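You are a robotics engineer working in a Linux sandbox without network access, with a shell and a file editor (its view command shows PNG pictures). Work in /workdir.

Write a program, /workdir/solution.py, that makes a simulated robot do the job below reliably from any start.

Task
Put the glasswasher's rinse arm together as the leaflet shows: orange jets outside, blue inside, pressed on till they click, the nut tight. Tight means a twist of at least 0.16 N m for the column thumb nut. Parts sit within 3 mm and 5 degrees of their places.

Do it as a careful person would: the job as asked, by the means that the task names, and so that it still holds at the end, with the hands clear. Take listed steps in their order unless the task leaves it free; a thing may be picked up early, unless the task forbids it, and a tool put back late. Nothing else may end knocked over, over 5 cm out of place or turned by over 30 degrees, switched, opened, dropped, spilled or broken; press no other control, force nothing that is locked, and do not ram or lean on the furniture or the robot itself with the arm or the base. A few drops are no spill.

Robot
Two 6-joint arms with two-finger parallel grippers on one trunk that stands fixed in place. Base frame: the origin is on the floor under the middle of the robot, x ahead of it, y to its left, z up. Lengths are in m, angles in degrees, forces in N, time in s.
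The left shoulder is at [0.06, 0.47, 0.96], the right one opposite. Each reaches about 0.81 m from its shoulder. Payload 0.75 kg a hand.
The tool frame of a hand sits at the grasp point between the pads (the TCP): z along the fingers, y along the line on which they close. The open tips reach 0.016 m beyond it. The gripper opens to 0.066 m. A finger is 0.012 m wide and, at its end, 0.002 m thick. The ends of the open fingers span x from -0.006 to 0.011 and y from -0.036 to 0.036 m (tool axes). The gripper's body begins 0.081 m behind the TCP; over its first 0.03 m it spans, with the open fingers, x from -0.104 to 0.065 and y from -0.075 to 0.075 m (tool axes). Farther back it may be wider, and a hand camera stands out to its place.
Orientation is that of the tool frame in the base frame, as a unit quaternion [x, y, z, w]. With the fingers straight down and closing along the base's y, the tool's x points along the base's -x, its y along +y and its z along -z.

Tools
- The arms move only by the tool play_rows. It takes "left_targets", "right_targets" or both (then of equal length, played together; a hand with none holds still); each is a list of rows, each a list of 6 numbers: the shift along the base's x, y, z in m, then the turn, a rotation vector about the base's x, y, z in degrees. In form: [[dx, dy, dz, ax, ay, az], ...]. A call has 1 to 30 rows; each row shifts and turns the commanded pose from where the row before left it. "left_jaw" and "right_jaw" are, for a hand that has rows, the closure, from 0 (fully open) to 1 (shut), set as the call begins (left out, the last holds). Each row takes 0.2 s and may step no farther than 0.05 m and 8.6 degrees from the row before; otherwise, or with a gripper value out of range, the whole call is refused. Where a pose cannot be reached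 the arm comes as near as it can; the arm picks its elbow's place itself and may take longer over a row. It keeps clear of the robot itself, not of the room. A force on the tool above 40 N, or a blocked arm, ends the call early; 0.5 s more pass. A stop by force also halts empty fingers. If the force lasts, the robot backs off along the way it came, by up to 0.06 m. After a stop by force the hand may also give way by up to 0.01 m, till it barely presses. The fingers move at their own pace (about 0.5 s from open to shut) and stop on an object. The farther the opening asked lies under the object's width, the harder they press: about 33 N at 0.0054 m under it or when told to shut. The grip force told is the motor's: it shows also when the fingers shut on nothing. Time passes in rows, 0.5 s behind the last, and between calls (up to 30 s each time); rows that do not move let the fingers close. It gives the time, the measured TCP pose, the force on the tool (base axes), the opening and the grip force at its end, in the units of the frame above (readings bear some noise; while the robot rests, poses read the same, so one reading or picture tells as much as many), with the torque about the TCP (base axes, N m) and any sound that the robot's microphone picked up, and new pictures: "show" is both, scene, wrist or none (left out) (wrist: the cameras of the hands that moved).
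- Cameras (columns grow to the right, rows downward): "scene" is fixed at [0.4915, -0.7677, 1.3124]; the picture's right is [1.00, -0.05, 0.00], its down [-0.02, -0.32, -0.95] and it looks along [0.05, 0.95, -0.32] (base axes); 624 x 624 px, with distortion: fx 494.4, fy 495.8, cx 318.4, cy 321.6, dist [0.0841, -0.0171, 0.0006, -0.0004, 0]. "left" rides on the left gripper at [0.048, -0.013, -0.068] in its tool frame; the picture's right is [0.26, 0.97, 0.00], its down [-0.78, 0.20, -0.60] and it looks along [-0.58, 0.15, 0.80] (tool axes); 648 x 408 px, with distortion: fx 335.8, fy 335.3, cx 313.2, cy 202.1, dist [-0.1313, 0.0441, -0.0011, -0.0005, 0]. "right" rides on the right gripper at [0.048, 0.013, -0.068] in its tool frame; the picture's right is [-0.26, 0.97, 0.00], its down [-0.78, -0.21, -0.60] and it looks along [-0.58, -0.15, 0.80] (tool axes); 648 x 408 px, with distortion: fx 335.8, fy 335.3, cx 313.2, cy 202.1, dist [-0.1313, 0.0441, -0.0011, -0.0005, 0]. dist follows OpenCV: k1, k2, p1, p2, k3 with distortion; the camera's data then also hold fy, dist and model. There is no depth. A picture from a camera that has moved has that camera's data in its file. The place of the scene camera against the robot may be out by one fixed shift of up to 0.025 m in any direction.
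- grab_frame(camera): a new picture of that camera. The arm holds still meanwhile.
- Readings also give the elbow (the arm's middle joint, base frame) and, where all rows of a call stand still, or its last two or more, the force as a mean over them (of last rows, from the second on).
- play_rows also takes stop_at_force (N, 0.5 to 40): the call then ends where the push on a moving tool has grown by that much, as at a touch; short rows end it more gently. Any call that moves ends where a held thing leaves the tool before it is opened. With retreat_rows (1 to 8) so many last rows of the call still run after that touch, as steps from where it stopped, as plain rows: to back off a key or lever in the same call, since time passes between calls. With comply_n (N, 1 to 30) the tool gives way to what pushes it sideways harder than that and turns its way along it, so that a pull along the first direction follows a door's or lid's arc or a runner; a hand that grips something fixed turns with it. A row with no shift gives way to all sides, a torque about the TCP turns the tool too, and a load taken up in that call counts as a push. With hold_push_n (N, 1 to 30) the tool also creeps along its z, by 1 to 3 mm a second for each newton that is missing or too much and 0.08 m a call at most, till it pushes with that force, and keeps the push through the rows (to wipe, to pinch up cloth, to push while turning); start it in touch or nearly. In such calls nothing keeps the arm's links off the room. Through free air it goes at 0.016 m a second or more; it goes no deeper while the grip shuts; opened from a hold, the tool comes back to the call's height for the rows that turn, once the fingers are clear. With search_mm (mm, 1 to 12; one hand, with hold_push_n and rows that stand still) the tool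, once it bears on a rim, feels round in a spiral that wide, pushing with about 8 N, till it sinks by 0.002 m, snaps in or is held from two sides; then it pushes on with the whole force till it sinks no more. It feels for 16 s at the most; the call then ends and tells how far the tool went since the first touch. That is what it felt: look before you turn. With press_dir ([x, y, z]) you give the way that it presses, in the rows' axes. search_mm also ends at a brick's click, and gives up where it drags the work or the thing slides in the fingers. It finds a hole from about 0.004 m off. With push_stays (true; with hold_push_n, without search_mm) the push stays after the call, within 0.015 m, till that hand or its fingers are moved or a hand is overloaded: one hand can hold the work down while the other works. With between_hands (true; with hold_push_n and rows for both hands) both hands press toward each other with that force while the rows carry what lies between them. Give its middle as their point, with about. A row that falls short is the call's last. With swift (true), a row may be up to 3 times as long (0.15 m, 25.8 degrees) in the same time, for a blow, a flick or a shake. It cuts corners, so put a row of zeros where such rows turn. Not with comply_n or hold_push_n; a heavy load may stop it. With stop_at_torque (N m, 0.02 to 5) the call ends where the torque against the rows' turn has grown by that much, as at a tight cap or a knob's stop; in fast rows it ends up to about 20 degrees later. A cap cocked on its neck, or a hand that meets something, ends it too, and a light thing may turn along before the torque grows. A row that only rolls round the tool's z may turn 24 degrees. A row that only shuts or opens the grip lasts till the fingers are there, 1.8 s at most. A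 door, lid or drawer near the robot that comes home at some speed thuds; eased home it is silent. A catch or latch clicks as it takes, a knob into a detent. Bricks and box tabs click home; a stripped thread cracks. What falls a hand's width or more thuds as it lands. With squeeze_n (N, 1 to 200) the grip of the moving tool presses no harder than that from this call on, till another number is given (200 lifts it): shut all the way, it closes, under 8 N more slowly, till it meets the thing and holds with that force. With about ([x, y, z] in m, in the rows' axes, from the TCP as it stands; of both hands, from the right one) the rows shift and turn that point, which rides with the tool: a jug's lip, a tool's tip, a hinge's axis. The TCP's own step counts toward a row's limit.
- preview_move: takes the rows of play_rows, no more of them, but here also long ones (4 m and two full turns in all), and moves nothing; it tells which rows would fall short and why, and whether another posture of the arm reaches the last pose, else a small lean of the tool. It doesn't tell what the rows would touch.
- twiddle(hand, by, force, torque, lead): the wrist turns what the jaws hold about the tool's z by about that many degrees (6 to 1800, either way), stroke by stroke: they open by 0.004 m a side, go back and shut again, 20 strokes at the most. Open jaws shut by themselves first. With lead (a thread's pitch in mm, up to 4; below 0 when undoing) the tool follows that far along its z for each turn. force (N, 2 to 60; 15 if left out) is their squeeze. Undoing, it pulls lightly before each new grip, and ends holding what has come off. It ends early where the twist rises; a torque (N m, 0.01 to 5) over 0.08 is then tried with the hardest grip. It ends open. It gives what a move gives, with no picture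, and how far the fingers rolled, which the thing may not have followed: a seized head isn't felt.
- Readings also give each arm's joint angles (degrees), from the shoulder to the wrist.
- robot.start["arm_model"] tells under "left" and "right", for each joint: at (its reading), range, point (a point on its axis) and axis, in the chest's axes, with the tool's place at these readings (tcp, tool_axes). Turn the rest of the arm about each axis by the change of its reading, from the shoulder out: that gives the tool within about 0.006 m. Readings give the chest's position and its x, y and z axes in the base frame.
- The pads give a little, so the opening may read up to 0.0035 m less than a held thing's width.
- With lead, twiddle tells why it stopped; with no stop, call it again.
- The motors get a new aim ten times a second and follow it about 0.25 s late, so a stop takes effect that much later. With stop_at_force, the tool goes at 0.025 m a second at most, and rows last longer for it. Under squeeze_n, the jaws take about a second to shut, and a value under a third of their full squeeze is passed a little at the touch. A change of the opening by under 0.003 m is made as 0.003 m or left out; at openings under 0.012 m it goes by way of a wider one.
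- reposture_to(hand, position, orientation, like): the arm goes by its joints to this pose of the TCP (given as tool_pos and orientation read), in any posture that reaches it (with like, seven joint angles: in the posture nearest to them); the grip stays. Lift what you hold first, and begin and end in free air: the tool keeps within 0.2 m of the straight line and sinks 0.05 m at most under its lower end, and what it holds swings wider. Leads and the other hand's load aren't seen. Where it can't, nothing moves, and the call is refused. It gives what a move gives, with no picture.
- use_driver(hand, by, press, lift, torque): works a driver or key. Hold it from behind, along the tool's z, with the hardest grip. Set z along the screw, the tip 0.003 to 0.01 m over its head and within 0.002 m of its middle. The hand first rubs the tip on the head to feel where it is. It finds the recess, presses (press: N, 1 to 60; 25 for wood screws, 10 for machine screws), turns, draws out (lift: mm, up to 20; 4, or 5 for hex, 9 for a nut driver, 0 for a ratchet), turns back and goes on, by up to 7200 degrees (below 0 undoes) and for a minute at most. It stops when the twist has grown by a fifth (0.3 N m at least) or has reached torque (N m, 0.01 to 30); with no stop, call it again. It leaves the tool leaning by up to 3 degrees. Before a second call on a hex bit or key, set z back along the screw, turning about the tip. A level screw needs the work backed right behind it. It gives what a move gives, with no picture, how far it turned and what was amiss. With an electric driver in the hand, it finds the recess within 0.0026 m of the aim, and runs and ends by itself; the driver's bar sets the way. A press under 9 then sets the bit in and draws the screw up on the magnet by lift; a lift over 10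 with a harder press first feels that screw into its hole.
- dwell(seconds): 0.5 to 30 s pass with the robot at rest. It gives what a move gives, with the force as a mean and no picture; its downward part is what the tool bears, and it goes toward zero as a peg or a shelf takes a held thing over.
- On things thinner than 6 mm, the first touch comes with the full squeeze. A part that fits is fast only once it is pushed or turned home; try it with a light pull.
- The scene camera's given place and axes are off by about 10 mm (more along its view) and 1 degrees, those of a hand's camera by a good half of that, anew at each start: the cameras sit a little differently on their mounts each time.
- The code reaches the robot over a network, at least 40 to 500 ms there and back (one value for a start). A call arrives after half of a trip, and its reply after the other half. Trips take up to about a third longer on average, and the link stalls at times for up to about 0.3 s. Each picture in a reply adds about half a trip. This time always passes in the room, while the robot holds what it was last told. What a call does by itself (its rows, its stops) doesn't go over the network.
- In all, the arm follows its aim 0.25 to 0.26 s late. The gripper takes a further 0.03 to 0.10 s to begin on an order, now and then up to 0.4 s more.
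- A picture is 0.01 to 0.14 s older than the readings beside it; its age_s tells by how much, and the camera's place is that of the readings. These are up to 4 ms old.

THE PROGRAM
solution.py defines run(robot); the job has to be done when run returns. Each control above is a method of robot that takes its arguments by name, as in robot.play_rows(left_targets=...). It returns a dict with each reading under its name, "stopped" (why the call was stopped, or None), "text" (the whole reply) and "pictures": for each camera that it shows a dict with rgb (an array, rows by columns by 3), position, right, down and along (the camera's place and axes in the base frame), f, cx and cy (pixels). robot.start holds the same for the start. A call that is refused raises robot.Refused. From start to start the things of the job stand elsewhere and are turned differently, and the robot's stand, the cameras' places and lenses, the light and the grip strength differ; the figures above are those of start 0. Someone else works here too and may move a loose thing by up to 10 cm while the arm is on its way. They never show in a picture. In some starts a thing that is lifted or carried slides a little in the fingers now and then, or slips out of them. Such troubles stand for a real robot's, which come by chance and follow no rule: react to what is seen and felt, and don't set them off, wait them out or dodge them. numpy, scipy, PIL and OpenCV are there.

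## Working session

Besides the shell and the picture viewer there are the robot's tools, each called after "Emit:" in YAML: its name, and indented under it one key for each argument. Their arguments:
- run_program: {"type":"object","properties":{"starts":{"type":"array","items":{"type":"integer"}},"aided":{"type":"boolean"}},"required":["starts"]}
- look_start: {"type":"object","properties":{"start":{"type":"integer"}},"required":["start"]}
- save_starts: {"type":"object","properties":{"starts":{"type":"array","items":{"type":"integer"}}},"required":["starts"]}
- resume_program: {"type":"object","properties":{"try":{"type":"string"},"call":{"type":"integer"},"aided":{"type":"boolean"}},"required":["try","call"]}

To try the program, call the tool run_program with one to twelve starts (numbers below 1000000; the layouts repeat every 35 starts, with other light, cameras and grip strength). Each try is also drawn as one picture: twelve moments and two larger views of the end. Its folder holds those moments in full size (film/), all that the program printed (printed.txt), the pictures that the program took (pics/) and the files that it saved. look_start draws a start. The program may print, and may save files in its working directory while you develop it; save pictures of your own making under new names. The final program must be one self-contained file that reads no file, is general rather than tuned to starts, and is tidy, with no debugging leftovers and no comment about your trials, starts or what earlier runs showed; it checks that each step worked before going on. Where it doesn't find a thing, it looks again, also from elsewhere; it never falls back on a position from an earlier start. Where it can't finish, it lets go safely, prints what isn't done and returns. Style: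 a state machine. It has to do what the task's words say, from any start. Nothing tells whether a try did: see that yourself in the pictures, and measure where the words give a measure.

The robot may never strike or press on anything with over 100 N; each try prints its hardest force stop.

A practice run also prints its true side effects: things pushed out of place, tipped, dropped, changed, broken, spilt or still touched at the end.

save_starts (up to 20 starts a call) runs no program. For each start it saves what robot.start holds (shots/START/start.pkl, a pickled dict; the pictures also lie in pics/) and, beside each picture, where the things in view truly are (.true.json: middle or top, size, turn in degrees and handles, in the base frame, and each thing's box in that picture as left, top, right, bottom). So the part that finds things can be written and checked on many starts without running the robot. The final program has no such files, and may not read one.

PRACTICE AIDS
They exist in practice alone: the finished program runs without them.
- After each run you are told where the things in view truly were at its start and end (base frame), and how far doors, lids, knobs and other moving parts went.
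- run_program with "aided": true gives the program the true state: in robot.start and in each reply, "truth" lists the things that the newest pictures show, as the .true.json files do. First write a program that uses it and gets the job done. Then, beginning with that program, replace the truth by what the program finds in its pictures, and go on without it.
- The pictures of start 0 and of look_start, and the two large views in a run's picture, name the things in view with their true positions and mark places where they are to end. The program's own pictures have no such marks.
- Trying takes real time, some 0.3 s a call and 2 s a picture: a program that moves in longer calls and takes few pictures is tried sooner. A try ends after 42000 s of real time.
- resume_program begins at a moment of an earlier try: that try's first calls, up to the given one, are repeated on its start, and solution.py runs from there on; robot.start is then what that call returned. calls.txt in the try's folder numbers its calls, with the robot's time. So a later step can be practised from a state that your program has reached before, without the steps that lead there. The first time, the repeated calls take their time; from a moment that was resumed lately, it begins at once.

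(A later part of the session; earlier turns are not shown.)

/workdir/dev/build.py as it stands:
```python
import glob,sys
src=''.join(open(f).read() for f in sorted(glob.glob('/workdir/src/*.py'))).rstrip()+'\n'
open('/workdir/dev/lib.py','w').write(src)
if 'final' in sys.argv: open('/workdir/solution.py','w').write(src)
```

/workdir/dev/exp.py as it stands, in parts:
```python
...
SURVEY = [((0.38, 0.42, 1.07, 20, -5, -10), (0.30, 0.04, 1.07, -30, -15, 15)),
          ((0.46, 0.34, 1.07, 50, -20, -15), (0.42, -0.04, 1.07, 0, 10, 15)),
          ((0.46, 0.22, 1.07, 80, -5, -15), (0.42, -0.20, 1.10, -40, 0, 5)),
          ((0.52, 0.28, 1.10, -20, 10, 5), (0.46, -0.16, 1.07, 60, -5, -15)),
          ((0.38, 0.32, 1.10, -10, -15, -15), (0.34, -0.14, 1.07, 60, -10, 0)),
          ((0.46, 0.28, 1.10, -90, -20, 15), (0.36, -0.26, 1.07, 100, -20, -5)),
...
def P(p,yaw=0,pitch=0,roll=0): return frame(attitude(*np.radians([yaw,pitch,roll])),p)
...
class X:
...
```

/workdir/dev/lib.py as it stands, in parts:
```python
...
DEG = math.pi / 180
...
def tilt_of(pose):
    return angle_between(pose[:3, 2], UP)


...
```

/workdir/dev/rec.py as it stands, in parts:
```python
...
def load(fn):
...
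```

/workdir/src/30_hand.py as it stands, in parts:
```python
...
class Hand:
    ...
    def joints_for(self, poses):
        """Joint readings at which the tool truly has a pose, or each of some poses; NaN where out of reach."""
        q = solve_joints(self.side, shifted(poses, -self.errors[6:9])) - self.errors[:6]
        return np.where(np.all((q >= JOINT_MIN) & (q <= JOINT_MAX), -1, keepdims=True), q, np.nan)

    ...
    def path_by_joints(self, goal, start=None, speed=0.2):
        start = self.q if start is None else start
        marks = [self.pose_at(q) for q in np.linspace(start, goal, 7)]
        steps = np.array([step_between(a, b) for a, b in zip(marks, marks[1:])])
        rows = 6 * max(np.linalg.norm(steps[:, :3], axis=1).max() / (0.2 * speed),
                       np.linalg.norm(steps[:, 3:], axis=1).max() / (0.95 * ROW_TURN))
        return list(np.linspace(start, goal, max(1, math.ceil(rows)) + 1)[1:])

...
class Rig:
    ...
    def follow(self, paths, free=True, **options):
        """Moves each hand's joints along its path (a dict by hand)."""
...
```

View /workdir/start0/pics/000_left.png

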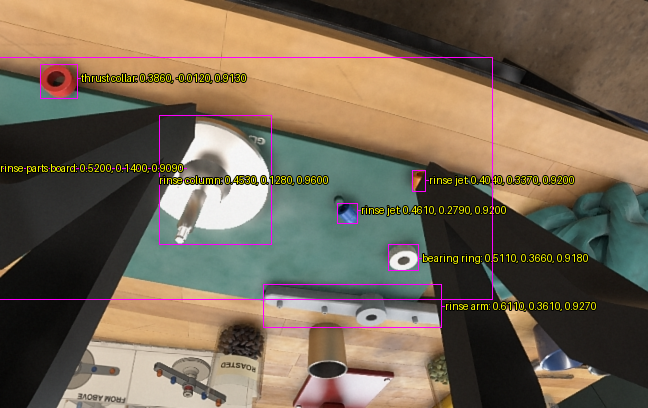

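```bash
cd /workdir && python dev/build.py && cat dev/ov.py dev/tfind.py dev/tclut.py dev/mont.py; ls data; python - <<'E'
import sys,pickle,glob; sys.path.insert(0,'dev')
from lib import *
np.set_printoptions(precision=3,suppress=True,linewidth=200)
for f in sorted(glob.glob('data/found*.pk'),key=lambda f:int(f[10:-3])):
    b,T=pickle.load(open(f,'rb'))
    print(f[10:-3],'B',np.round(b[:2,3]*1000).astype(int),' '.join(f"{n[:3]}{np.round(p[:2,3]*1000).astype(int)}{'' if tilt_of(p)<.1 else '/%d'%(tilt_of(p)/DEG)}" for n,c,p in T))
E
```

```text
from exp import *
def overlay(view,items,S=480,half=None,centre=None):
    uvs=[seen_edges(sh,T,view,[o for o in items if o[0] is not sh or o[1] is not T])[1] for sh,T in items]
    a=uvs[0] if len(uvs[0]) else view.project(items[0][1][:3,3])[None]
    c=(a.min(0)+a.max(0))/2 if centre is None else view.project(centre); h=half or max(20,np.ptp(a,axis=0).max()*0.62); k=S/(2*h)
    im=cv2.warpAffine(view.rgb[:,:,::-1],np.array([[k,0,-(c[0]-h)*k],[0,k,-(c[1]-h)*k]]),(S,S),flags=cv2.INTER_CUBIC)
    for uv,col in zip(uvs,[(255,0,255),(0,255,255),(255,255,0),(0,255,0)]*3):
        for p in (uv-c+h)*k: cv2.circle(im,(int(round(p[0]*4)),int(round(p[1]*4))),7,col,-1,16,2)
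    return im
def sheet(ims,cols=4,fn='/workdir/dev/m.png'):
    ims=list(ims)
    while len(ims)%cols: ims.append(ims[0]*0)
    cv2.imwrite(fn,np.vstack([np.hstack(ims[i:i+cols]) for i in range(0,len(ims),cols)]))
def views_of(run,tag='survey'):
    x=pickle.load(open(f'{run}/ck_{tag}.pkl','rb'))[1]; V={}
    for i,(n,kw,r,dt) in enumerate(load(f'{run}/log.pkl')):
        for h in (x.L,x.R):
            if h.side in (r.get('pictures') or {}): h.read(r); v=View(h,r['pictures'][h.side]); v.truth=r.get('truth'); V[i,h.side[0]]=v
    return x,V
def label(im,t): cv2.putText(im,t,(4,16),0,0.5,(0,0,0),3); cv2.putText(im,t,(4,16),0,0.5,(255,255,255),1); return im
from ds import *
KINDS=[('rinse column',COLUMN,(PALE,),1),('rinse arm',ARM,(PALE,),1),('bearing ring',RING,(PALE,),1),('thrust collar',COLLAR,(RED,),1),('rinse jet',JET,(BLUE,),2),('rinse jet',JET,(ORANGE,),2),('column thumb nut',NUT,(PALE,),1)]
def find_all(V,T=None,quiet=False):
    t0=time.time(); board=Board.find(V); others=[]; out=[]; o=[]
    if T: o.append('board'+f1((board.pose[:2,3]-T['rinse parts board'][0]['centre'][:2])*1000,0))
    for name,sh,col,n in KINDS:
        fs=search(sh,col,V,board,others,n)
        if len(fs)<n: o.append(f'MISSING {name} {col}')
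        for f in fs:
            others.append((sh,f.pose)); out.append((name,sh,col,f))
            if T:
                c=carry(f.pose,[0,0,(sh.low+sh.high)/2]); t=min(T[name],key=lambda t:np.linalg.norm(c-t['centre'])); e=(c-t['centre'])*1000
                tl=tilt_of(f.pose)/DEG; dt=tl-t['tilt']
                if sh in(RING,COLLAR): dt=min(tl,180-tl)-min(t['tilt'],180-t['tilt'])
                dy=wrap(2*(heading(f.pose[:3,0])-t['yaw']*DEG))/2/DEG if sh is ARM else 0
                bad=np.linalg.norm(e)>13 or abs(dt)>10 or abs(dy)>20
                o.append(f"{'!!' if bad else ''}{name.split()[-1]} {np.linalg.norm(e):.0f}/{dt:.0f} s{f.score*100:.0f}"+(f" t{t['tilt']}" if t['tilt']%90 else ''))
    if not quiet: print(f'{time.time()-t0:.0f}s',' | '.join(o),flush=True)
    return board,out
if __name__=='__main__':
    for st in map(int,sys.argv[1:]) if sys.argv[1:] else starts():
        rig,H,V,L=survey(st); print(st,end=' '); board,out=find_all(V,truth_of(V))
        pickle.dump((board.pose,[(n,col,f.pose) for n,sh,col,f in out]),open(f'/workdir/data/found{st}.pk','wb')); cv2.imwrite(f'/workdir/data/jets{st}.png',np.hstack([label(overlay(f.views[0],[(sh,f.pose)],S=120),str(st)) for n,sh,col,f in out if sh is JET]))
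        if len(sys.argv)==2: sheet([label(overlay(f.views[0],[(sh,f.pose)],S=380),n) for n,sh,col,f in out],5)
from ds import *
SH={'rinse column':COLUMN,'rinse arm':ARM,'bearing ring':RING,'thrust collar':COLLAR,'rinse jet':JET,'column thumb nut':NUT}
ims=[]
for st in starts():
    rig,H,V,L=survey(st); T=truth_of(V); b,found=pickle.load(open(f'data/found{st}.pk','rb')); board=Board(b); th=[(SH[n],p) for n,c,p in found]
    t=time.time(); hm=clutter_heights(V,board,th); np.save(f'data/clut{st}.npy',hm.astype(np.float32))
    stamp(hm,BOARD_SHAPE.chunks,b)
    for sh,p in th: stamp(hm,sh.chunks,p)
    im=cv2.applyColorMap(np.clip((hm-0.9)*1500,0,255).astype(np.uint8),cv2.COLORMAP_TURBO)
    for n,tt in T.items():
        for t_ in tt:
            if n in('cup of grounds','roasted bean jar','teal t-shirt','cupping bowl','bench brush'): i,j=cells_of(np.array(t_['centre'])); cv2.circle(im,(int(j),int(i)),5,(255,255,255),-1)
    if st in (35,8,54,61,69,108): ims.append(label(im[::-1,::-1].copy(),f'{st} {time.time()-t:.1f}s'))
sheet(ims,3)
import cv2,sys,numpy as np,os,glob
def mont(files,out,cols=3,scale=1.0):
    ims=[]
    for f in files:
        im=cv2.imread(f) if isinstance(f,str) else f
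        if im.shape[:2]!=(408,648) and isinstance(f,str):
            k=408/im.shape[0]; t=cv2.resize(im,None,fx=k,fy=k,interpolation=cv2.INTER_AREA); im=np.zeros((408,648,3),np.uint8); im[:t.shape[0],:min(648,t.shape[1])]=t[:408,:648]
        if scale!=1: im=cv2.resize(im,None,fx=scale,fy=scale,interpolation=cv2.INTER_AREA if scale<1 else cv2.INTER_CUBIC)
        if isinstance(f,str): cv2.putText(im,os.path.basename(f)[:-4],(5,18),0,0.6,(0,255,255),2)
        ims.append(im)
    while len(ims)%cols: ims.append(np.zeros_like(ims[0]))
    cv2.imwrite(out,np.vstack([np.hstack(ims[i:i+cols]) for i in range(0,len(ims),cols)]))
if __name__=='__main__':
    d=sys.argv[1]; cols=int(sys.argv[2]); sc=float(sys.argv[3]); fs=[]
    for a in sys.argv[4:]:
        fs+=sorted(glob.glob(f'{d}/pics/{int(a):03d}_[lr]*.png')) if a.isdigit() else sorted(glob.glob(f'{d}/{a}'))
    mont(fs,'/workdir/dev/m.png',cols,sc)
clut108.npy
clut11.npy
clut143.npy
clut15.npy
clut178.npy
clut21.npy
clut27.npy
clut3.npy
clut32.npy
clut35.npy
clut38.npy
clut46.npy
clut47.npy
clut5.npy
clut54.npy
clut61.npy
clut64.npy
clut69.npy
clut71.npy
clut73.npy
clut8.npy
found108.pk
found11.pk
found143.pk
found15.pk
found178.pk
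found21.pk
found27.pk
found3.pk
found32.pk
found35.pk
found38.pk
found46.pk
found47.pk
found5.pk
found54.pk
found61.pk
found64.pk
found69.pk
found71.pk
found73.pk
found8.pk
jets108.png
jets11.png
jets143.png
jets15.png
jets178.png
jets21.png
jets27.png
jets3.png
jets32.png
jets35.png
jets38.png
jets46.png
jets47.png
jets5.png
jets54.png
jets61.png
jets64.png
jets69.png
jets71.png
jets73.png
jets8.png
s108.pkl
s11.pkl
s143.pkl
s15.pkl
s178.pkl
s21.pkl
s27.pkl
s3.pkl
s32.pkl
s35.pkl
s38.pkl
s46.pkl
s47.pkl
s5.pkl
s54.pkl
s61.pkl
s64.pkl
s69.pkl
s71.pkl
s73.pkl
s8.pkl
3 B [472 139] rin[432 140] rin[557 161] bea[429 394] thr[345 -26] rin[ 501 -175]/90 rin[419 255]/90 rin[ 379 -131]/90 rin[435 347]/90 col[ 449 -207]
5 B [464  89] rin[424  91] rin[542  91] bea[478 313] thr[ 552 -126] rin[ 494 -249]/90 rin[438 248]/90 rin[ 380 -176]/90 rin[371 297]/90 col[ 495 -126]
8 B [469  48] rin[362  53] rin[ 609 -107]/6 bea[352 -79] thr[584  52] rin[ 364 -263]/90 rin[440 233]/90 rin[439 290]/90 rin[ 458 -101]/90 col[ 410 -214]
11 B [474 142] rin[393 110] rin[559 314] bea[403 267] thr[367 352] rin[454 305]/90 rin[ 486 -185]/90 rin[401 396]/90 rin[502 -25]/90 col[379 -45]
15 B [472  31] rin[366  33] rin[ 546 -182] bea[334 -99]/30 thr[523 158] rin[475 176]/90 rin[ 381 -163]/90 rin[ 354 -208]/90 rin[390 272]/90 col[ 466 -277]
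21 B [465 192] rin[341 201] rin[544 193] bea[481  70] thr[492 171] rin[ 389 -137]/90 rin[431 352]/90 rin[320 459]/179 rin[ 449 -149]/90 col[407  -2]
27 B [468 138] rin[352 141] rin[585 264] bea[427 394] thr[616  67] rin[422 324]/90 rin[494  -3]/90 rin[516 293]/90 rin[ 498 -168]/90 col[ 359 -176]
32 B [473 139] rin[337 130]/10 rin[536 240] bea[338 335]/31 thr[462 144] rin[472 261]/90 rin[ 437 -136]/90 rin[453 384]/90 rin[ 360 -140]/90 col[414 -45]
35 B [518 137] rin[451 126] rin[610 358] bea[510 364] thr[384 -14]/49 rin[460 277]/90 rin[ 452 -122]/90 rin[402 335]/90 rin[ 512 -193]/90 col[468 -79]
38 B [470 139] rin[431 141] rin[557 161] bea[428 395] thr[344 -27] rin[ 500 -176]/90 rin[418 256]/90 rin[ 379 -132]/90 rin[434 348]/90 col[ 449 -208]
46 B [473 142] rin[392 111] rin[558 314] bea[403 267] thr[366 352] rin[453 305]/90 rin[ 487 -183]/90 rin[400 396]/90 rin[503 -23]/90 col[380 -43]
47 B [477 140] rin[365 110] rin[536  40] bea[363 383] thr[613 142]/36 rin[483 281]/90 rin[406 -29]/90 rin[458 360]/90 rin[ 512 -138]/90 col[ 383 -160]/28
54 B [476 135] rin[413 138] rin[585 132] bea[480 360] thr[405  11] rin[415 310]/90 rin[487  -5]/90 rin[437 395]/90 rin[ 518 -187] col[354 -71]
61 B [519 180] rin[468 180] rin[598 179] bea[573 384] thr[605  -6] rin[474 -85]/90 rin[481 360]/90 rin[414 414]/90 rin[ 469 -145]/90 col[ 572 -125]/90
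64 B [469 239] rin[360 247] rin[587 142] bea[554 365] thr[603 362]/46 rin[442 390]/90 rin[533 -42]/90 rin[392   2]/90 rin[500 372]/90 col[363 -36]
69 B [518  94] rin[478  93] rin[ 614 -153] bea[420 -22] thr[ 387 -176]/51 rin[ 526 -213]/90 rin[453 238]/90 rin[569 206]/90 rin[ 492 -185]/90 col[ 486 -107]
71 B [472  97] rin[351  96] rin[550  98] bea[604 216]/36 thr[404 -30] rin[473 232]/90 rin[407 -96]/90 rin[ 539 -143]/90 rin[493  91]/90 col[455 -52]
73 B [471 139] rin[431 140] rin[557 160] bea[429 394] thr[345 -27] rin[ 500 -175]/90 rin[418 255]/90 rin[435 347]/90 rin[ 379 -132]/90 col[ 449 -208]
108 B [472 139] rin[432 140] rin[558 161] bea[430 394] thr[345 -26] rin[ 501 -176]/90 rin[419 255]/90 rin[436 348]/90 rin[ 379 -131]/90 col[ 450 -208]
143 B [471 140] rin[431 140] rin[557 161] bea[429 394] thr[344 -26] rin[ 500 -175]/90 rin[418 255]/90 rin[ 379 -131]/90 rin[435 348]/90 col[ 449 -207]
178 B [471 140] rin[432 141] rin[558 161] bea[430 395] thr[345 -26] rin[ 501 -175]/90 rin[419 255]/90 rin[436 348]/90 rin[ 379 -131]/90 col[ 449 -208]
```

```bash
cd /workdir && cat > solution.py <<'E'
import sys; sys.path.insert(0,'/workdir/dev')
from exp import *
def run(robot):
    x=X(Rec(robot)); rig=x.rig; H=[x.L,x.R]
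    for pair in SURVEY:
        rig.follow({h:h.path_by_joints(h.joints_for(P(p[:3],*p[3:]))) for h,p in zip(H,pair)},rest=2,look=True)
E
```

```text
(no output)
```

Emit:
run_program:
  starts: [2,4,6,7,9,10,13,14,16,52]
  aided: true

```text
start 2: the program ran to its end; ended at 26 s after 8 calls; force stops 0; side effects: none; picture: runs/018_start2/film.png
truly, at the start (base frame, m): rinse column middle [0.43, 0.14, 0.96], turned -90.0 degrees; rinse arm middle [0.548, 0.14, 0.925], turned -90.0 degrees; thrust collar middle [0.333, -0.147, 0.912], turned 144.0 degrees; rinse jet middle [0.481, -0.2, 0.908], turned 76.0 degrees; rinse jet middle [0.451, 0.265, 0.92], turned -169.0 degrees; rinse jet middle [0.399, -0.03, 0.92], turned -71.0 degrees; rinse jet middle [0.359, 0.408, 0.92], turned 29.0 degrees; column thumb nut middle [0.437, -0.195, 0.907], turned -110.0 degrees; rinse parts board middle [0.47, 0.14, 0.909], turned -90.0 degrees
truly, at the end (base frame, m): rinse column middle [0.43, 0.14, 0.96], turned -90.0 degrees; bearing ring middle [0.395, 0.351, 0.918], turned -38.0 degrees; rinse arm middle [0.548, 0.14, 0.925], turned -90.0 degrees; thrust collar middle [0.333, -0.147, 0.912], turned 144.0 degrees; rinse jet middle [0.481, -0.2, 0.908], turned 76.0 degrees; rinse jet middle [0.451, 0.265, 0.92], turned -169.0 degrees; rinse jet middle [0.399, -0.03, 0.92], turned -71.0 degrees; rinse jet middle [0.359, 0.408, 0.92], turned 29.0 degrees; column thumb nut middle [0.437, -0.195, 0.907], turned -110.0 degrees; rinse parts board middle [0.47, 0.14, 0.909], turned -90.0 degrees; roasted bean jar middle [0.71, 0.2, 0.95], turned -90.0 degrees; cup of grounds middle [0.67, 0.33, 0.933], turned -90.0 degrees; bench brush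 middle [0.55, 0.52, 0.907], turned -82.0 degrees
truly, parts that move: grinder crank turns from 0 (shut) to 360 (open) degrees: -0 at the start, -0 to -0 on the way, -0 at the end; print key slides from 0 (shut) to 3 (open) mm: -0 at the start, -0 to -0 on the way, -0 at the end

start 4: the program ran to its end; ended at 24 s after 8 calls; force stops 0; side effects: none; picture: runs/018_start4/film.png
truly, at the start (base frame, m): rinse column middle [0.458, 0.146, 0.96], turned -35.0 degrees; bearing ring middle [0.416, 0.367, 0.918], turned -93.0 degrees; rinse arm middle [0.598, 0.14, 0.925], turned -90.0 degrees; thrust collar middle [0.515, 0.025, 0.917], turned -133.0 degrees; rinse jet middle [0.399, -0.164, 0.908], turned 109.0 degrees; rinse jet middle [0.485, 0.269, 0.92], turned 11.0 degrees; rinse jet middle [0.397, -0.112, 0.92], turned 165.0 degrees; rinse jet middle [0.445, 0.286, 0.92], turned 137.0 degrees; column thumb nut middle [0.492, -0.207, 0.907], turned -57.0 degrees; rinse parts board middle [0.52, 0.14, 0.909], turned -90.0 degrees
truly, at the end (base frame, m): rinse column middle [0.458, 0.146, 0.96], turned -35.0 degrees; bearing ring middle [0.416, 0.367, 0.918], turned -93.0 degrees; rinse arm middle [0.598, 0.14, 0.925], turned -90.0 degrees; thrust collar middle [0.515, 0.025, 0.917], turned -133.0 degrees; rinse jet middle [0.399, -0.164, 0.908], turned 109.0 degrees; rinse jet middle [0.485, 0.269, 0.92], turned 11.0 degrees; rinse jet middle [0.397, -0.112, 0.92], turned 165.0 degrees; column thumb nut middle [0.492, -0.207, 0.907], turned -57.0 degrees; rinse parts board middle [0.52, 0.14, 0.909], turned -90.0 degrees; roasted bean jar middle [0.76, 0.2, 0.95], turned -90.0 degrees; cup of grounds middle [0.72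, 0.33, 0.933], turned -90.0 degrees
truly, parts that move: print key slides from 0 (shut) to 3 (open) mm: -0 at the start, -0 to -0 on the way, -0 at the end

start 6: the program ran to its end; ended at 23 s after 8 calls; force stops 0; side effects: none; picture: runs/018_start6/film.png
truly, at the start (base frame, m): rinse column middle [0.349, 0.135, 0.96], turned -114.0 degrees; bearing ring middle [0.361, 0.015, 0.918], turned 97.0 degrees; rinse arm middle [0.592, 0.133, 0.925], turned 93.0 degrees; thrust collar middle [0.536, -0.132, 0.917], turned 26.0 degrees; rinse jet middle [0.494, -0.083, 0.92], turned -144.0 degrees; rinse jet middle [0.464, 0.305, 0.92], turned 109.0 degrees; rinse jet middle [0.478, -0.001, 0.92], turned 149.0 degrees; rinse jet middle [0.436, 0.344, 0.92], turned 96.0 degrees; column thumb nut middle [0.399, -0.165, 0.91], turned -59.0 degrees; rinse parts board middle [0.47, 0.14, 0.909], turned -90.0 degrees
truly, at the end (base frame, m): rinse column middle [0.349, 0.135, 0.96], turned -114.0 degrees; bearing ring middle [0.361, 0.015, 0.918], turned 97.0 degrees; rinse arm middle [0.592, 0.133, 0.925], turned 93.0 degrees; thrust collar middle [0.536, -0.132, 0.917], turned 26.0 degrees; rinse jet middle [0.494, -0.083, 0.92], turned -144.0 degrees; rinse jet middle [0.478, -0.001, 0.92], turned 149.0 degrees; rinse jet middle [0.436, 0.344, 0.92], turned 96.0 degrees; column thumb nut middle [0.399, -0.165, 0.91], turned -59.0 degrees; rinse parts board middle [0.47, 0.14, 0.909], turned -90.0 degrees; roasted bean jar middle [0.71, 0.2, 0.95], turned -90.0 degrees; cup of grounds middle [0.67, 0.33, 0.933], turned -90.0 degrees; bench brush middle [0.55, 0.52, 0.907], turned -82.0 degrees
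truly, parts that move: grinder crank turns from 0 (shut) to 360 (open) degrees: -0 at the start, -0 to -0 on the way, -0 at the end; print key slides from 0 (shut) to 3 (open) mm: -0 at the start, -0 to -0 on the way, -0 at the end; label printer cover turns from 0 (shut) to 95 (open) degrees: -0 at the start, -0 to -0 on the way, -0 at the end

start 7: the program ran to its end; ended at 25 s after 8 calls; force stops 0; side effects: none; picture: runs/018_start7/film.png
truly, at the start (base frame, m): rinse column middle [0.403, 0.132, 0.96], turned -34.0 degrees; bearing ring middle [0.46, 0.337, 0.918], turned -13.0 degrees; rinse arm middle [0.594, 0.119, 0.925], turned 80.0 degrees; thrust collar middle [0.493, 0.011, 0.917], turned 55.0 degrees; rinse jet middle [0.503, -0.177, 0.908], turned 81.0 degrees; rinse jet middle [0.366, -0.136, 0.92], turned -165.0 degrees; rinse jet middle [0.358, 0.374, 0.92], turned 61.0 degrees; column thumb nut middle [0.421, -0.034, 0.919], turned -156.0 degrees; rinse parts board middle [0.47, 0.14, 0.909], turned -90.0 degrees
truly, at the end (base frame, m): rinse column middle [0.403, 0.132, 0.96], turned -34.0 degrees; bearing ring middle [0.46, 0.337, 0.918], turned -13.0 degrees; rinse arm middle [0.594, 0.119, 0.925], turned 80.0 degrees; thrust collar middle [0.493, 0.011, 0.917], turned 55.0 degrees; rinse jet middle [0.503, -0.177, 0.908], turned 81.0 degrees; rinse jet middle [0.404, 0.319, 0.92], turned 91.0 degrees; rinse jet middle [0.366, -0.136, 0.92], turned -165.0 degrees; rinse jet middle [0.358, 0.374, 0.92], turned 61.0 degrees; column thumb nut middle [0.421, -0.034, 0.919], turned -156.0 degrees; rinse parts board middle [0.47, 0.14, 0.909], turned -90.0 degrees; roasted bean jar middle [0.71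, 0.2, 0.95], turned -90.0 degrees; cup of grounds middle [0.67, 0.33, 0.933], turned -90.0 degrees; bench brush middle [0.55, 0.52, 0.907], turned -82.0 degrees
truly, parts that move: grinder crank turns from 0 (shut) to 360 (open) degrees: -0 at the start, -0 to -0 on the way, -0 at the end; print key slides from 0 (shut) to 3 (open) mm: -0 at the start, -0 to -0 on the way, -0 at the end; label printer cover turns from 0 (shut) to 95 (open) degrees: -0 at the start, -0 to -0 on the way, -0 at the end

start 9: the program ran to its end; ended at 28 s after 8 calls; force stops 0; side effects: none; picture: runs/018_start9/film.png
truly, at the start (base frame, m): rinse column middle [0.366, 0.141, 0.96], turned -69.0 degrees; rinse arm middle [0.548, 0.14, 0.925], turned -90.0 degrees; thrust collar middle [0.567, -0.047, 0.917], turned -142.0 degrees; rinse jet middle [0.502, -0.201, 0.908], turned -34.0 degrees; rinse jet middle [0.451, 0.254, 0.92], turned 158.0 degrees; rinse jet middle [0.516, -0.05, 0.92], turned 158.0 degrees; rinse jet middle [0.569, 0.319, 0.92], turned 159.0 degrees; column thumb nut middle [0.382, -0.149, 0.919], turned 7.0 degrees; rinse parts board middle [0.47, 0.14, 0.909], turned -90.0 degrees; sample pouch middle [0.62, -0.68, 0.906]; sample pouch middle [0.62, -0.795, 0.906]
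truly, at the end (base frame, m): rinse column middle [0.366, 0.141, 0.96], turned -69.0 degrees; bearing ring middle [0.467, 0.385, 0.918], turned 109.0 degrees; rinse arm middle [0.548, 0.14, 0.925], turned -90.0 degrees; thrust collar middle [0.567, -0.047, 0.917], turned -142.0 degrees; rinse jet middle [0.502, -0.201, 0.908], turned -34.0 degrees; rinse jet middle [0.516, -0.05, 0.92], turned 158.0 degrees; column thumb nut middle [0.382, -0.149, 0.919], turned 7.0 degrees; rinse parts board middle [0.47, 0.14, 0.909], turned -90.0 degrees; roasted bean jar middle [0.71, 0.2, 0.95], turned -90.0 degrees; cup of grounds middle [0.67, 0.33, 0.933], turned -90.0 degrees; bench brush middle [0.55, 0.52, 0.907], turned -82.0 degrees
truly, parts that move: grinder crank turns from 0 (shut) to 360 (open) degrees: -0 at the start, -0 to -0 on the way, -0 at the end; print key slides from 0 (shut) to 3 (open) mm: -0 at the start, -0 to -0 on the way, -0 at the end

start 10: the program ran to its end; ended at 25 s after 8 calls; force stops 0; side effects: none; picture: runs/018_start10/film.png
truly, at the start (base frame, m): rinse column middle [0.395, 0.133, 0.96], turned 166.0 degrees; bearing ring middle [0.559, 0.345, 0.918], turned 99.0 degrees; rinse arm middle [0.555, 0.059, 0.925], turned 77.0 degrees; thrust collar middle [0.336, -0.071, 0.913], turned -97.0 degrees; rinse jet middle [0.375, -0.168, 0.908], turned 79.0 degrees; rinse jet middle [0.414, -0.095, 0.92], turned -140.0 degrees; column thumb nut middle [0.514, -0.127, 0.919], turned 162.0 degrees; rinse parts board middle [0.47, 0.14, 0.909], turned -90.0 degrees
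truly, at the end (base frame, m): rinse column middle [0.395, 0.133, 0.96], turned 166.0 degrees; rinse arm middle [0.555, 0.059, 0.925], turned 77.0 degrees; thrust collar middle [0.336, -0.071, 0.913], turned -97.0 degrees; rinse jet middle [0.375, -0.168, 0.908], turned 79.0 degrees; rinse jet middle [0.416, 0.33, 0.92], turned 40.0 degrees; rinse jet middle [0.414, -0.095, 0.92], turned -140.0 degrees; rinse jet middle [0.359, 0.33, 0.92], turned 147.0 degrees; column thumb nut middle [0.514, -0.127, 0.919], turned 162.0 degrees; rinse parts board middle [0.47, 0.14, 0.909], turned -90.0 degrees; roasted bean jar middle [0.71, 0.2, 0.95], turned -90.0 degrees; cup of grounds middle [0.67, 0.33, 0.933], turned -90.0 degrees; bench brush middle [0.55, 0.52, 0.907], turned -82.0 degrees
truly, parts that move: grinder crank turns from 0 (shut) to 360 (open) degrees: -0 at the start, -0 to -0 on the way, -0 at the end; print key slides from 0 (shut) to 3 (open) mm: -0 at the start, -0 to -0 on the way, -0 at the end

start 13: the program ran to its end; ended at 25 s after 8 calls; force stops 0; side effects: none; picture: runs/018_start13/film.png
truly, at the start (base frame, m): rinse column middle [0.395, 0.085, 0.96], turned 57.0 degrees; bearing ring middle [0.356, 0.325, 0.918], turned 124.0 degrees; rinse arm middle [0.568, 0.112, 0.925], turned -99.0 degrees; thrust collar middle [0.542, -0.168, 0.917], turned -82.0 degrees; rinse jet middle [0.498, -0.105, 0.92], turned 164.0 degrees; rinse jet middle [0.446, 0.2, 0.92], turned -176.0 degrees; rinse jet middle [0.356, -0.058, 0.92], turned -175.0 degrees; rinse jet middle [0.458, 0.282, 0.92], turned -166.0 degrees; column thumb nut middle [0.348, -0.131, 0.919], turned -124.0 degrees; rinse parts board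 middle [0.47, 0.09, 0.909], turned -90.0 degrees
truly, at the end (base frame, m): rinse column middle [0.395, 0.085, 0.96], turned 57.0 degrees; bearing ring middle [0.356, 0.325, 0.918], turned 124.0 degrees; rinse arm middle [0.568, 0.112, 0.925], turned -99.0 degrees; thrust collar middle [0.542, -0.168, 0.917], turned -82.0 degrees; rinse jet middle [0.498, -0.105, 0.92], turned 164.0 degrees; rinse jet middle [0.446, 0.2, 0.92], turned -176.0 degrees; rinse jet middle [0.356, -0.058, 0.92], turned -175.0 degrees; rinse jet middle [0.458, 0.282, 0.92], turned -166.0 degrees; column thumb nut middle [0.348, -0.131, 0.919], turned -124.0 degrees; rinse parts board middle [0.47, 0.09, 0.909], turned -90.0 degrees; cup of grounds middle [0.67, 0.28, 0.933], turned -90.0 degrees; roasted bean jar middle [0.71, 0.15, 0.95], turned -90.0 degrees; bench brush middle [0.55, 0.47, 0.907], turned -82.0 degrees; teal t-shirt middle [0.398, 0.534, 0.932], its own corners (two of the hem, then the upper outer ends) [[0.319, 0.529, 0.901], [0.391, 0.539, 0.901], [0.448, 0.436, 0.901], [0.343, 0.611, 0.901]], the middle of its top edge [0.482, 0.512, 0.905], 20% lying open
truly, parts that move: grinder crank turns from 0 (shut) to 360 (open) degrees: -0 at the start, -0 to -0 on the way, -0 at the end; print key slides from 0 (shut) to 3 (open) mm: -0 at the start, -0 to -0 on the way, -0 at the end; label printer cover turns from 0 (shut) to 95 (open) degrees: -0 at the start, -0 to -0 on the way, -0 at the end

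start 14: the program ran to its end; ended at 23 s after 8 calls; force stops 0; side effects: none; picture: runs/018_start14/film.png
truly, at the start (base frame, m): rinse column middle [0.372, 0.18, 0.96], turned 76.0 degrees; rinse arm middle [0.588, -0.004, 0.925], turned -102.0 degrees; rinse jet middle [0.444, -0.141, 0.908], turned -12.0 degrees; rinse jet middle [0.486, 0.263, 0.92], turned 7.0 degrees; rinse jet middle [0.419, -0.084, 0.92], turned -164.0 degrees; column thumb nut middle [0.493, 0.028, 0.919], turned -52.0 degrees; teal t-shirt middle [0.398, 0.634, 0.932], its own corners (two of the hem, then the upper outer ends) [[0.319, 0.629, 0.901], [0.391, 0.639, 0.901], [0.448, 0.536, 0.901], [0.343, 0.711, 0.901]], the middle of its top edge [0.482, 0.612, 0.905], 20% lying open; folded teal t-shirt middle [0.386, 0.916, 0.952], turned -90.0 degrees; folded teal t-shirt middle [0.392, 0.91, 0.931], turned -89.0 degrees; folded teal t-shirt middle [0.395, 0.914, 0.91], turned -91.0 degrees; bench brush middle [0.55, 0.57, 0.907], turned -82.0 degrees; cupping bowl middle [0.58, 0.76, 0.931], turned -90.0 degrees; rinse parts board middle [0.488, 0.181, 0.909], turned -89.0 degrees; cupping bowl middle [0.58, 0.865, 0.931], turned -90.0 degrees
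truly, at the end (base frame, m): rinse column middle [0.372, 0.18, 0.96], turned 76.0 degrees; bearing ring middle [0.601, 0.291, 0.918], turned 29.0 degrees; rinse arm middle [0.588, -0.004, 0.925], turned -102.0 degrees; thrust collar middle [0.571, 0.178, 0.917], turned 8.0 degrees; rinse jet middle [0.444, -0.141, 0.908], turned -12.0 degrees; rinse jet middle [0.486, 0.263, 0.92], turned 7.0 degrees; column thumb nut middle [0.493, 0.028, 0.919], turned -52.0 degrees; rinse parts board middle [0.488, 0.181, 0.909], turned -89.0 degrees; roasted bean jar middle [0.71, 0.25, 0.95], turned -90.0 degrees; cup of grounds middle [0.67, 0.38, 0.933], turned -90.0 degrees
truly, parts that move: print key slides from 0 (shut) to 3 (open) mm: -0 at the start, -0 to -0 on the way, -0 at the end

start 16: the program ran to its end; ended at 23 s after 8 calls; force stops 0; side effects: none; picture: runs/018_start16/film.png
truly, at the start (base frame, m): rinse column middle [0.405, 0.078, 0.96], turned -47.0 degrees; bearing ring middle [0.533, 0.238, 0.918], turned 22.0 degrees; rinse arm middle [0.592, 0.144, 0.925], turned 89.0 degrees; thrust collar middle [0.532, -0.026, 0.917], turned -116.0 degrees; rinse jet middle [0.532, -0.192, 0.92], turned 175.0 degrees; rinse jet middle [0.44, 0.277, 0.92], turned 39.0 degrees; rinse jet middle [0.394, -0.115, 0.92], turned 71.0 degrees; rinse jet middle [0.375, 0.302, 0.92], turned 103.0 degrees; column thumb nut middle [0.408, -0.216, 0.907], turned 66.0 degrees; teal t-shirt middle [0.398, 0.534, 0.932], its own corners (two of the hem, then the upper outer ends) [[0.319, 0.529, 0.901], [0.391, 0.539, 0.901], [0.448, 0.436, 0.901], [0.343, 0.611, 0.901]], the middle of its top edge [0.482, 0.512, 0.905], 20% lying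 open; folded teal t-shirt middle [0.386, 0.816, 0.952], turned -90.0 degrees; folded teal t-shirt middle [0.392, 0.81, 0.931], turned -89.0 degrees; folded teal t-shirt middle [0.395, 0.814, 0.91], turned -91.0 degrees; cupping bowl middle [0.58, 0.66, 0.931], turned -90.0 degrees; cupping bowl middle [0.58, 0.765, 0.931], turned -90.0 degrees; bench brush middle [0.55, 0.47, 0.907], turned -82.0 degrees
truly, at the end (base frame, m): rinse column middle [0.405, 0.078, 0.96], turned -47.0 degrees; bearing ring middle [0.533, 0.238, 0.918], turned 22.0 degrees; rinse arm middle [0.592, 0.144, 0.925], turned 89.0 degrees; thrust collar middle [0.532, -0.026, 0.917], turned -116.0 degrees; rinse jet middle [0.532, -0.192, 0.92], turned 175.0 degrees; rinse jet middle [0.44, 0.277, 0.92], turned 39.0 degrees; rinse jet middle [0.394, -0.115, 0.92], turned 71.0 degrees; rinse jet middle [0.375, 0.302, 0.92], turned 103.0 degrees; column thumb nut middle [0.408, -0.216, 0.907], turned 66.0 degrees; rinse parts board middle [0.47, 0.09, 0.909], turned -90.0 degrees; cup of grounds middle [0.67, 0.28, 0.933], turned -90.0 degrees; roasted bean jar middle [0.71, 0.15, 0.95], turned -90.0 degrees; bench brush middle [0.55, 0.47, 0.907], turned -82.0 degrees; teal t-shirt middle [0.398, 0.534, 0.932], its own corners (two of the hem, then the upper outer ends) [[0.319, 0.529, 0.901], [0.391, 0.539, 0.901], [0.448, 0.436, 0.901], [0.343, 0.611, 0.901]], the middle of its top edge [0.482, 0.512, 0.905], 20% lying open
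truly, parts that move: grinder crank turns from 0 (shut) to 360 (open) degrees: -0 at the start, -0 to -0 on the way, -0 at the end; print key slides from 0 (shut) to 3 (open) mm: -0 at the start, -0 to -0 on the way, -0 at the end; label printer cover turns from 0 (shut) to 95 (open) degrees: -0 at the start, -0 to -0 on the way, -0 at the end

start 52: the program ran to its end; ended at 23 s after 8 calls; force stops 0; side effects: none; picture: runs/018_start52/film.png
truly, at the start (base frame, m): rinse column middle [0.403, 0.139, 0.96], turned -10.0 degrees; bearing ring middle [0.396, 0.322, 0.918], turned -1.0 degrees; rinse arm middle [0.525, 0.159, 0.925], turned 88.0 degrees; thrust collar middle [0.562, -0.055, 0.917], turned 150.0 degrees; rinse jet middle [0.363, -0.084, 0.92], turned 150.0 degrees; rinse jet middle [0.467, 0.257, 0.92], turned 94.0 degrees; rinse jet middle [0.368, -0.016, 0.92], turned -180.0 degrees; rinse jet middle [0.372, 0.365, 0.92], turned -65.0 degrees; column thumb nut middle [0.515, -0.084, 0.919], turned 178.0 degrees; rinse parts board middle [0.476, 0.131, 0.909], turned -90.0 degrees
truly, at the end (base frame, m): rinse column middle [0.403, 0.139, 0.96], turned -10.0 degrees; bearing ring middle [0.396, 0.322, 0.918], turned -1.0 degrees; rinse arm middle [0.525, 0.159, 0.925], turned 88.0 degrees; thrust collar middle [0.562, -0.055, 0.917], turned 150.0 degrees; rinse jet middle [0.363, -0.084, 0.92], turned 150.0 degrees; rinse jet middle [0.368, -0.016, 0.92], turned -180.0 degrees; rinse jet middle [0.372, 0.365, 0.92], turned -65.0 degrees; column thumb nut middle [0.515, -0.084, 0.919], turned 178.0 degrees; rinse parts board middle [0.476, 0.131, 0.909], turned -90.0 degrees; roasted bean jar middle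 [0.71, 0.2, 0.95], turned -90.0 degrees; cup of grounds middle [0.67, 0.33, 0.933], turned -90.0 degrees
truly, parts that move: grinder crank turns from 0 (shut) to 360 (open) degrees: -0 at the start, -0 to -0 on the way, -0 at the end; print key slides from 0 (shut) to 3 (open) mm: -0 at the start, -0 to -0 on the way, -0 at the end
```

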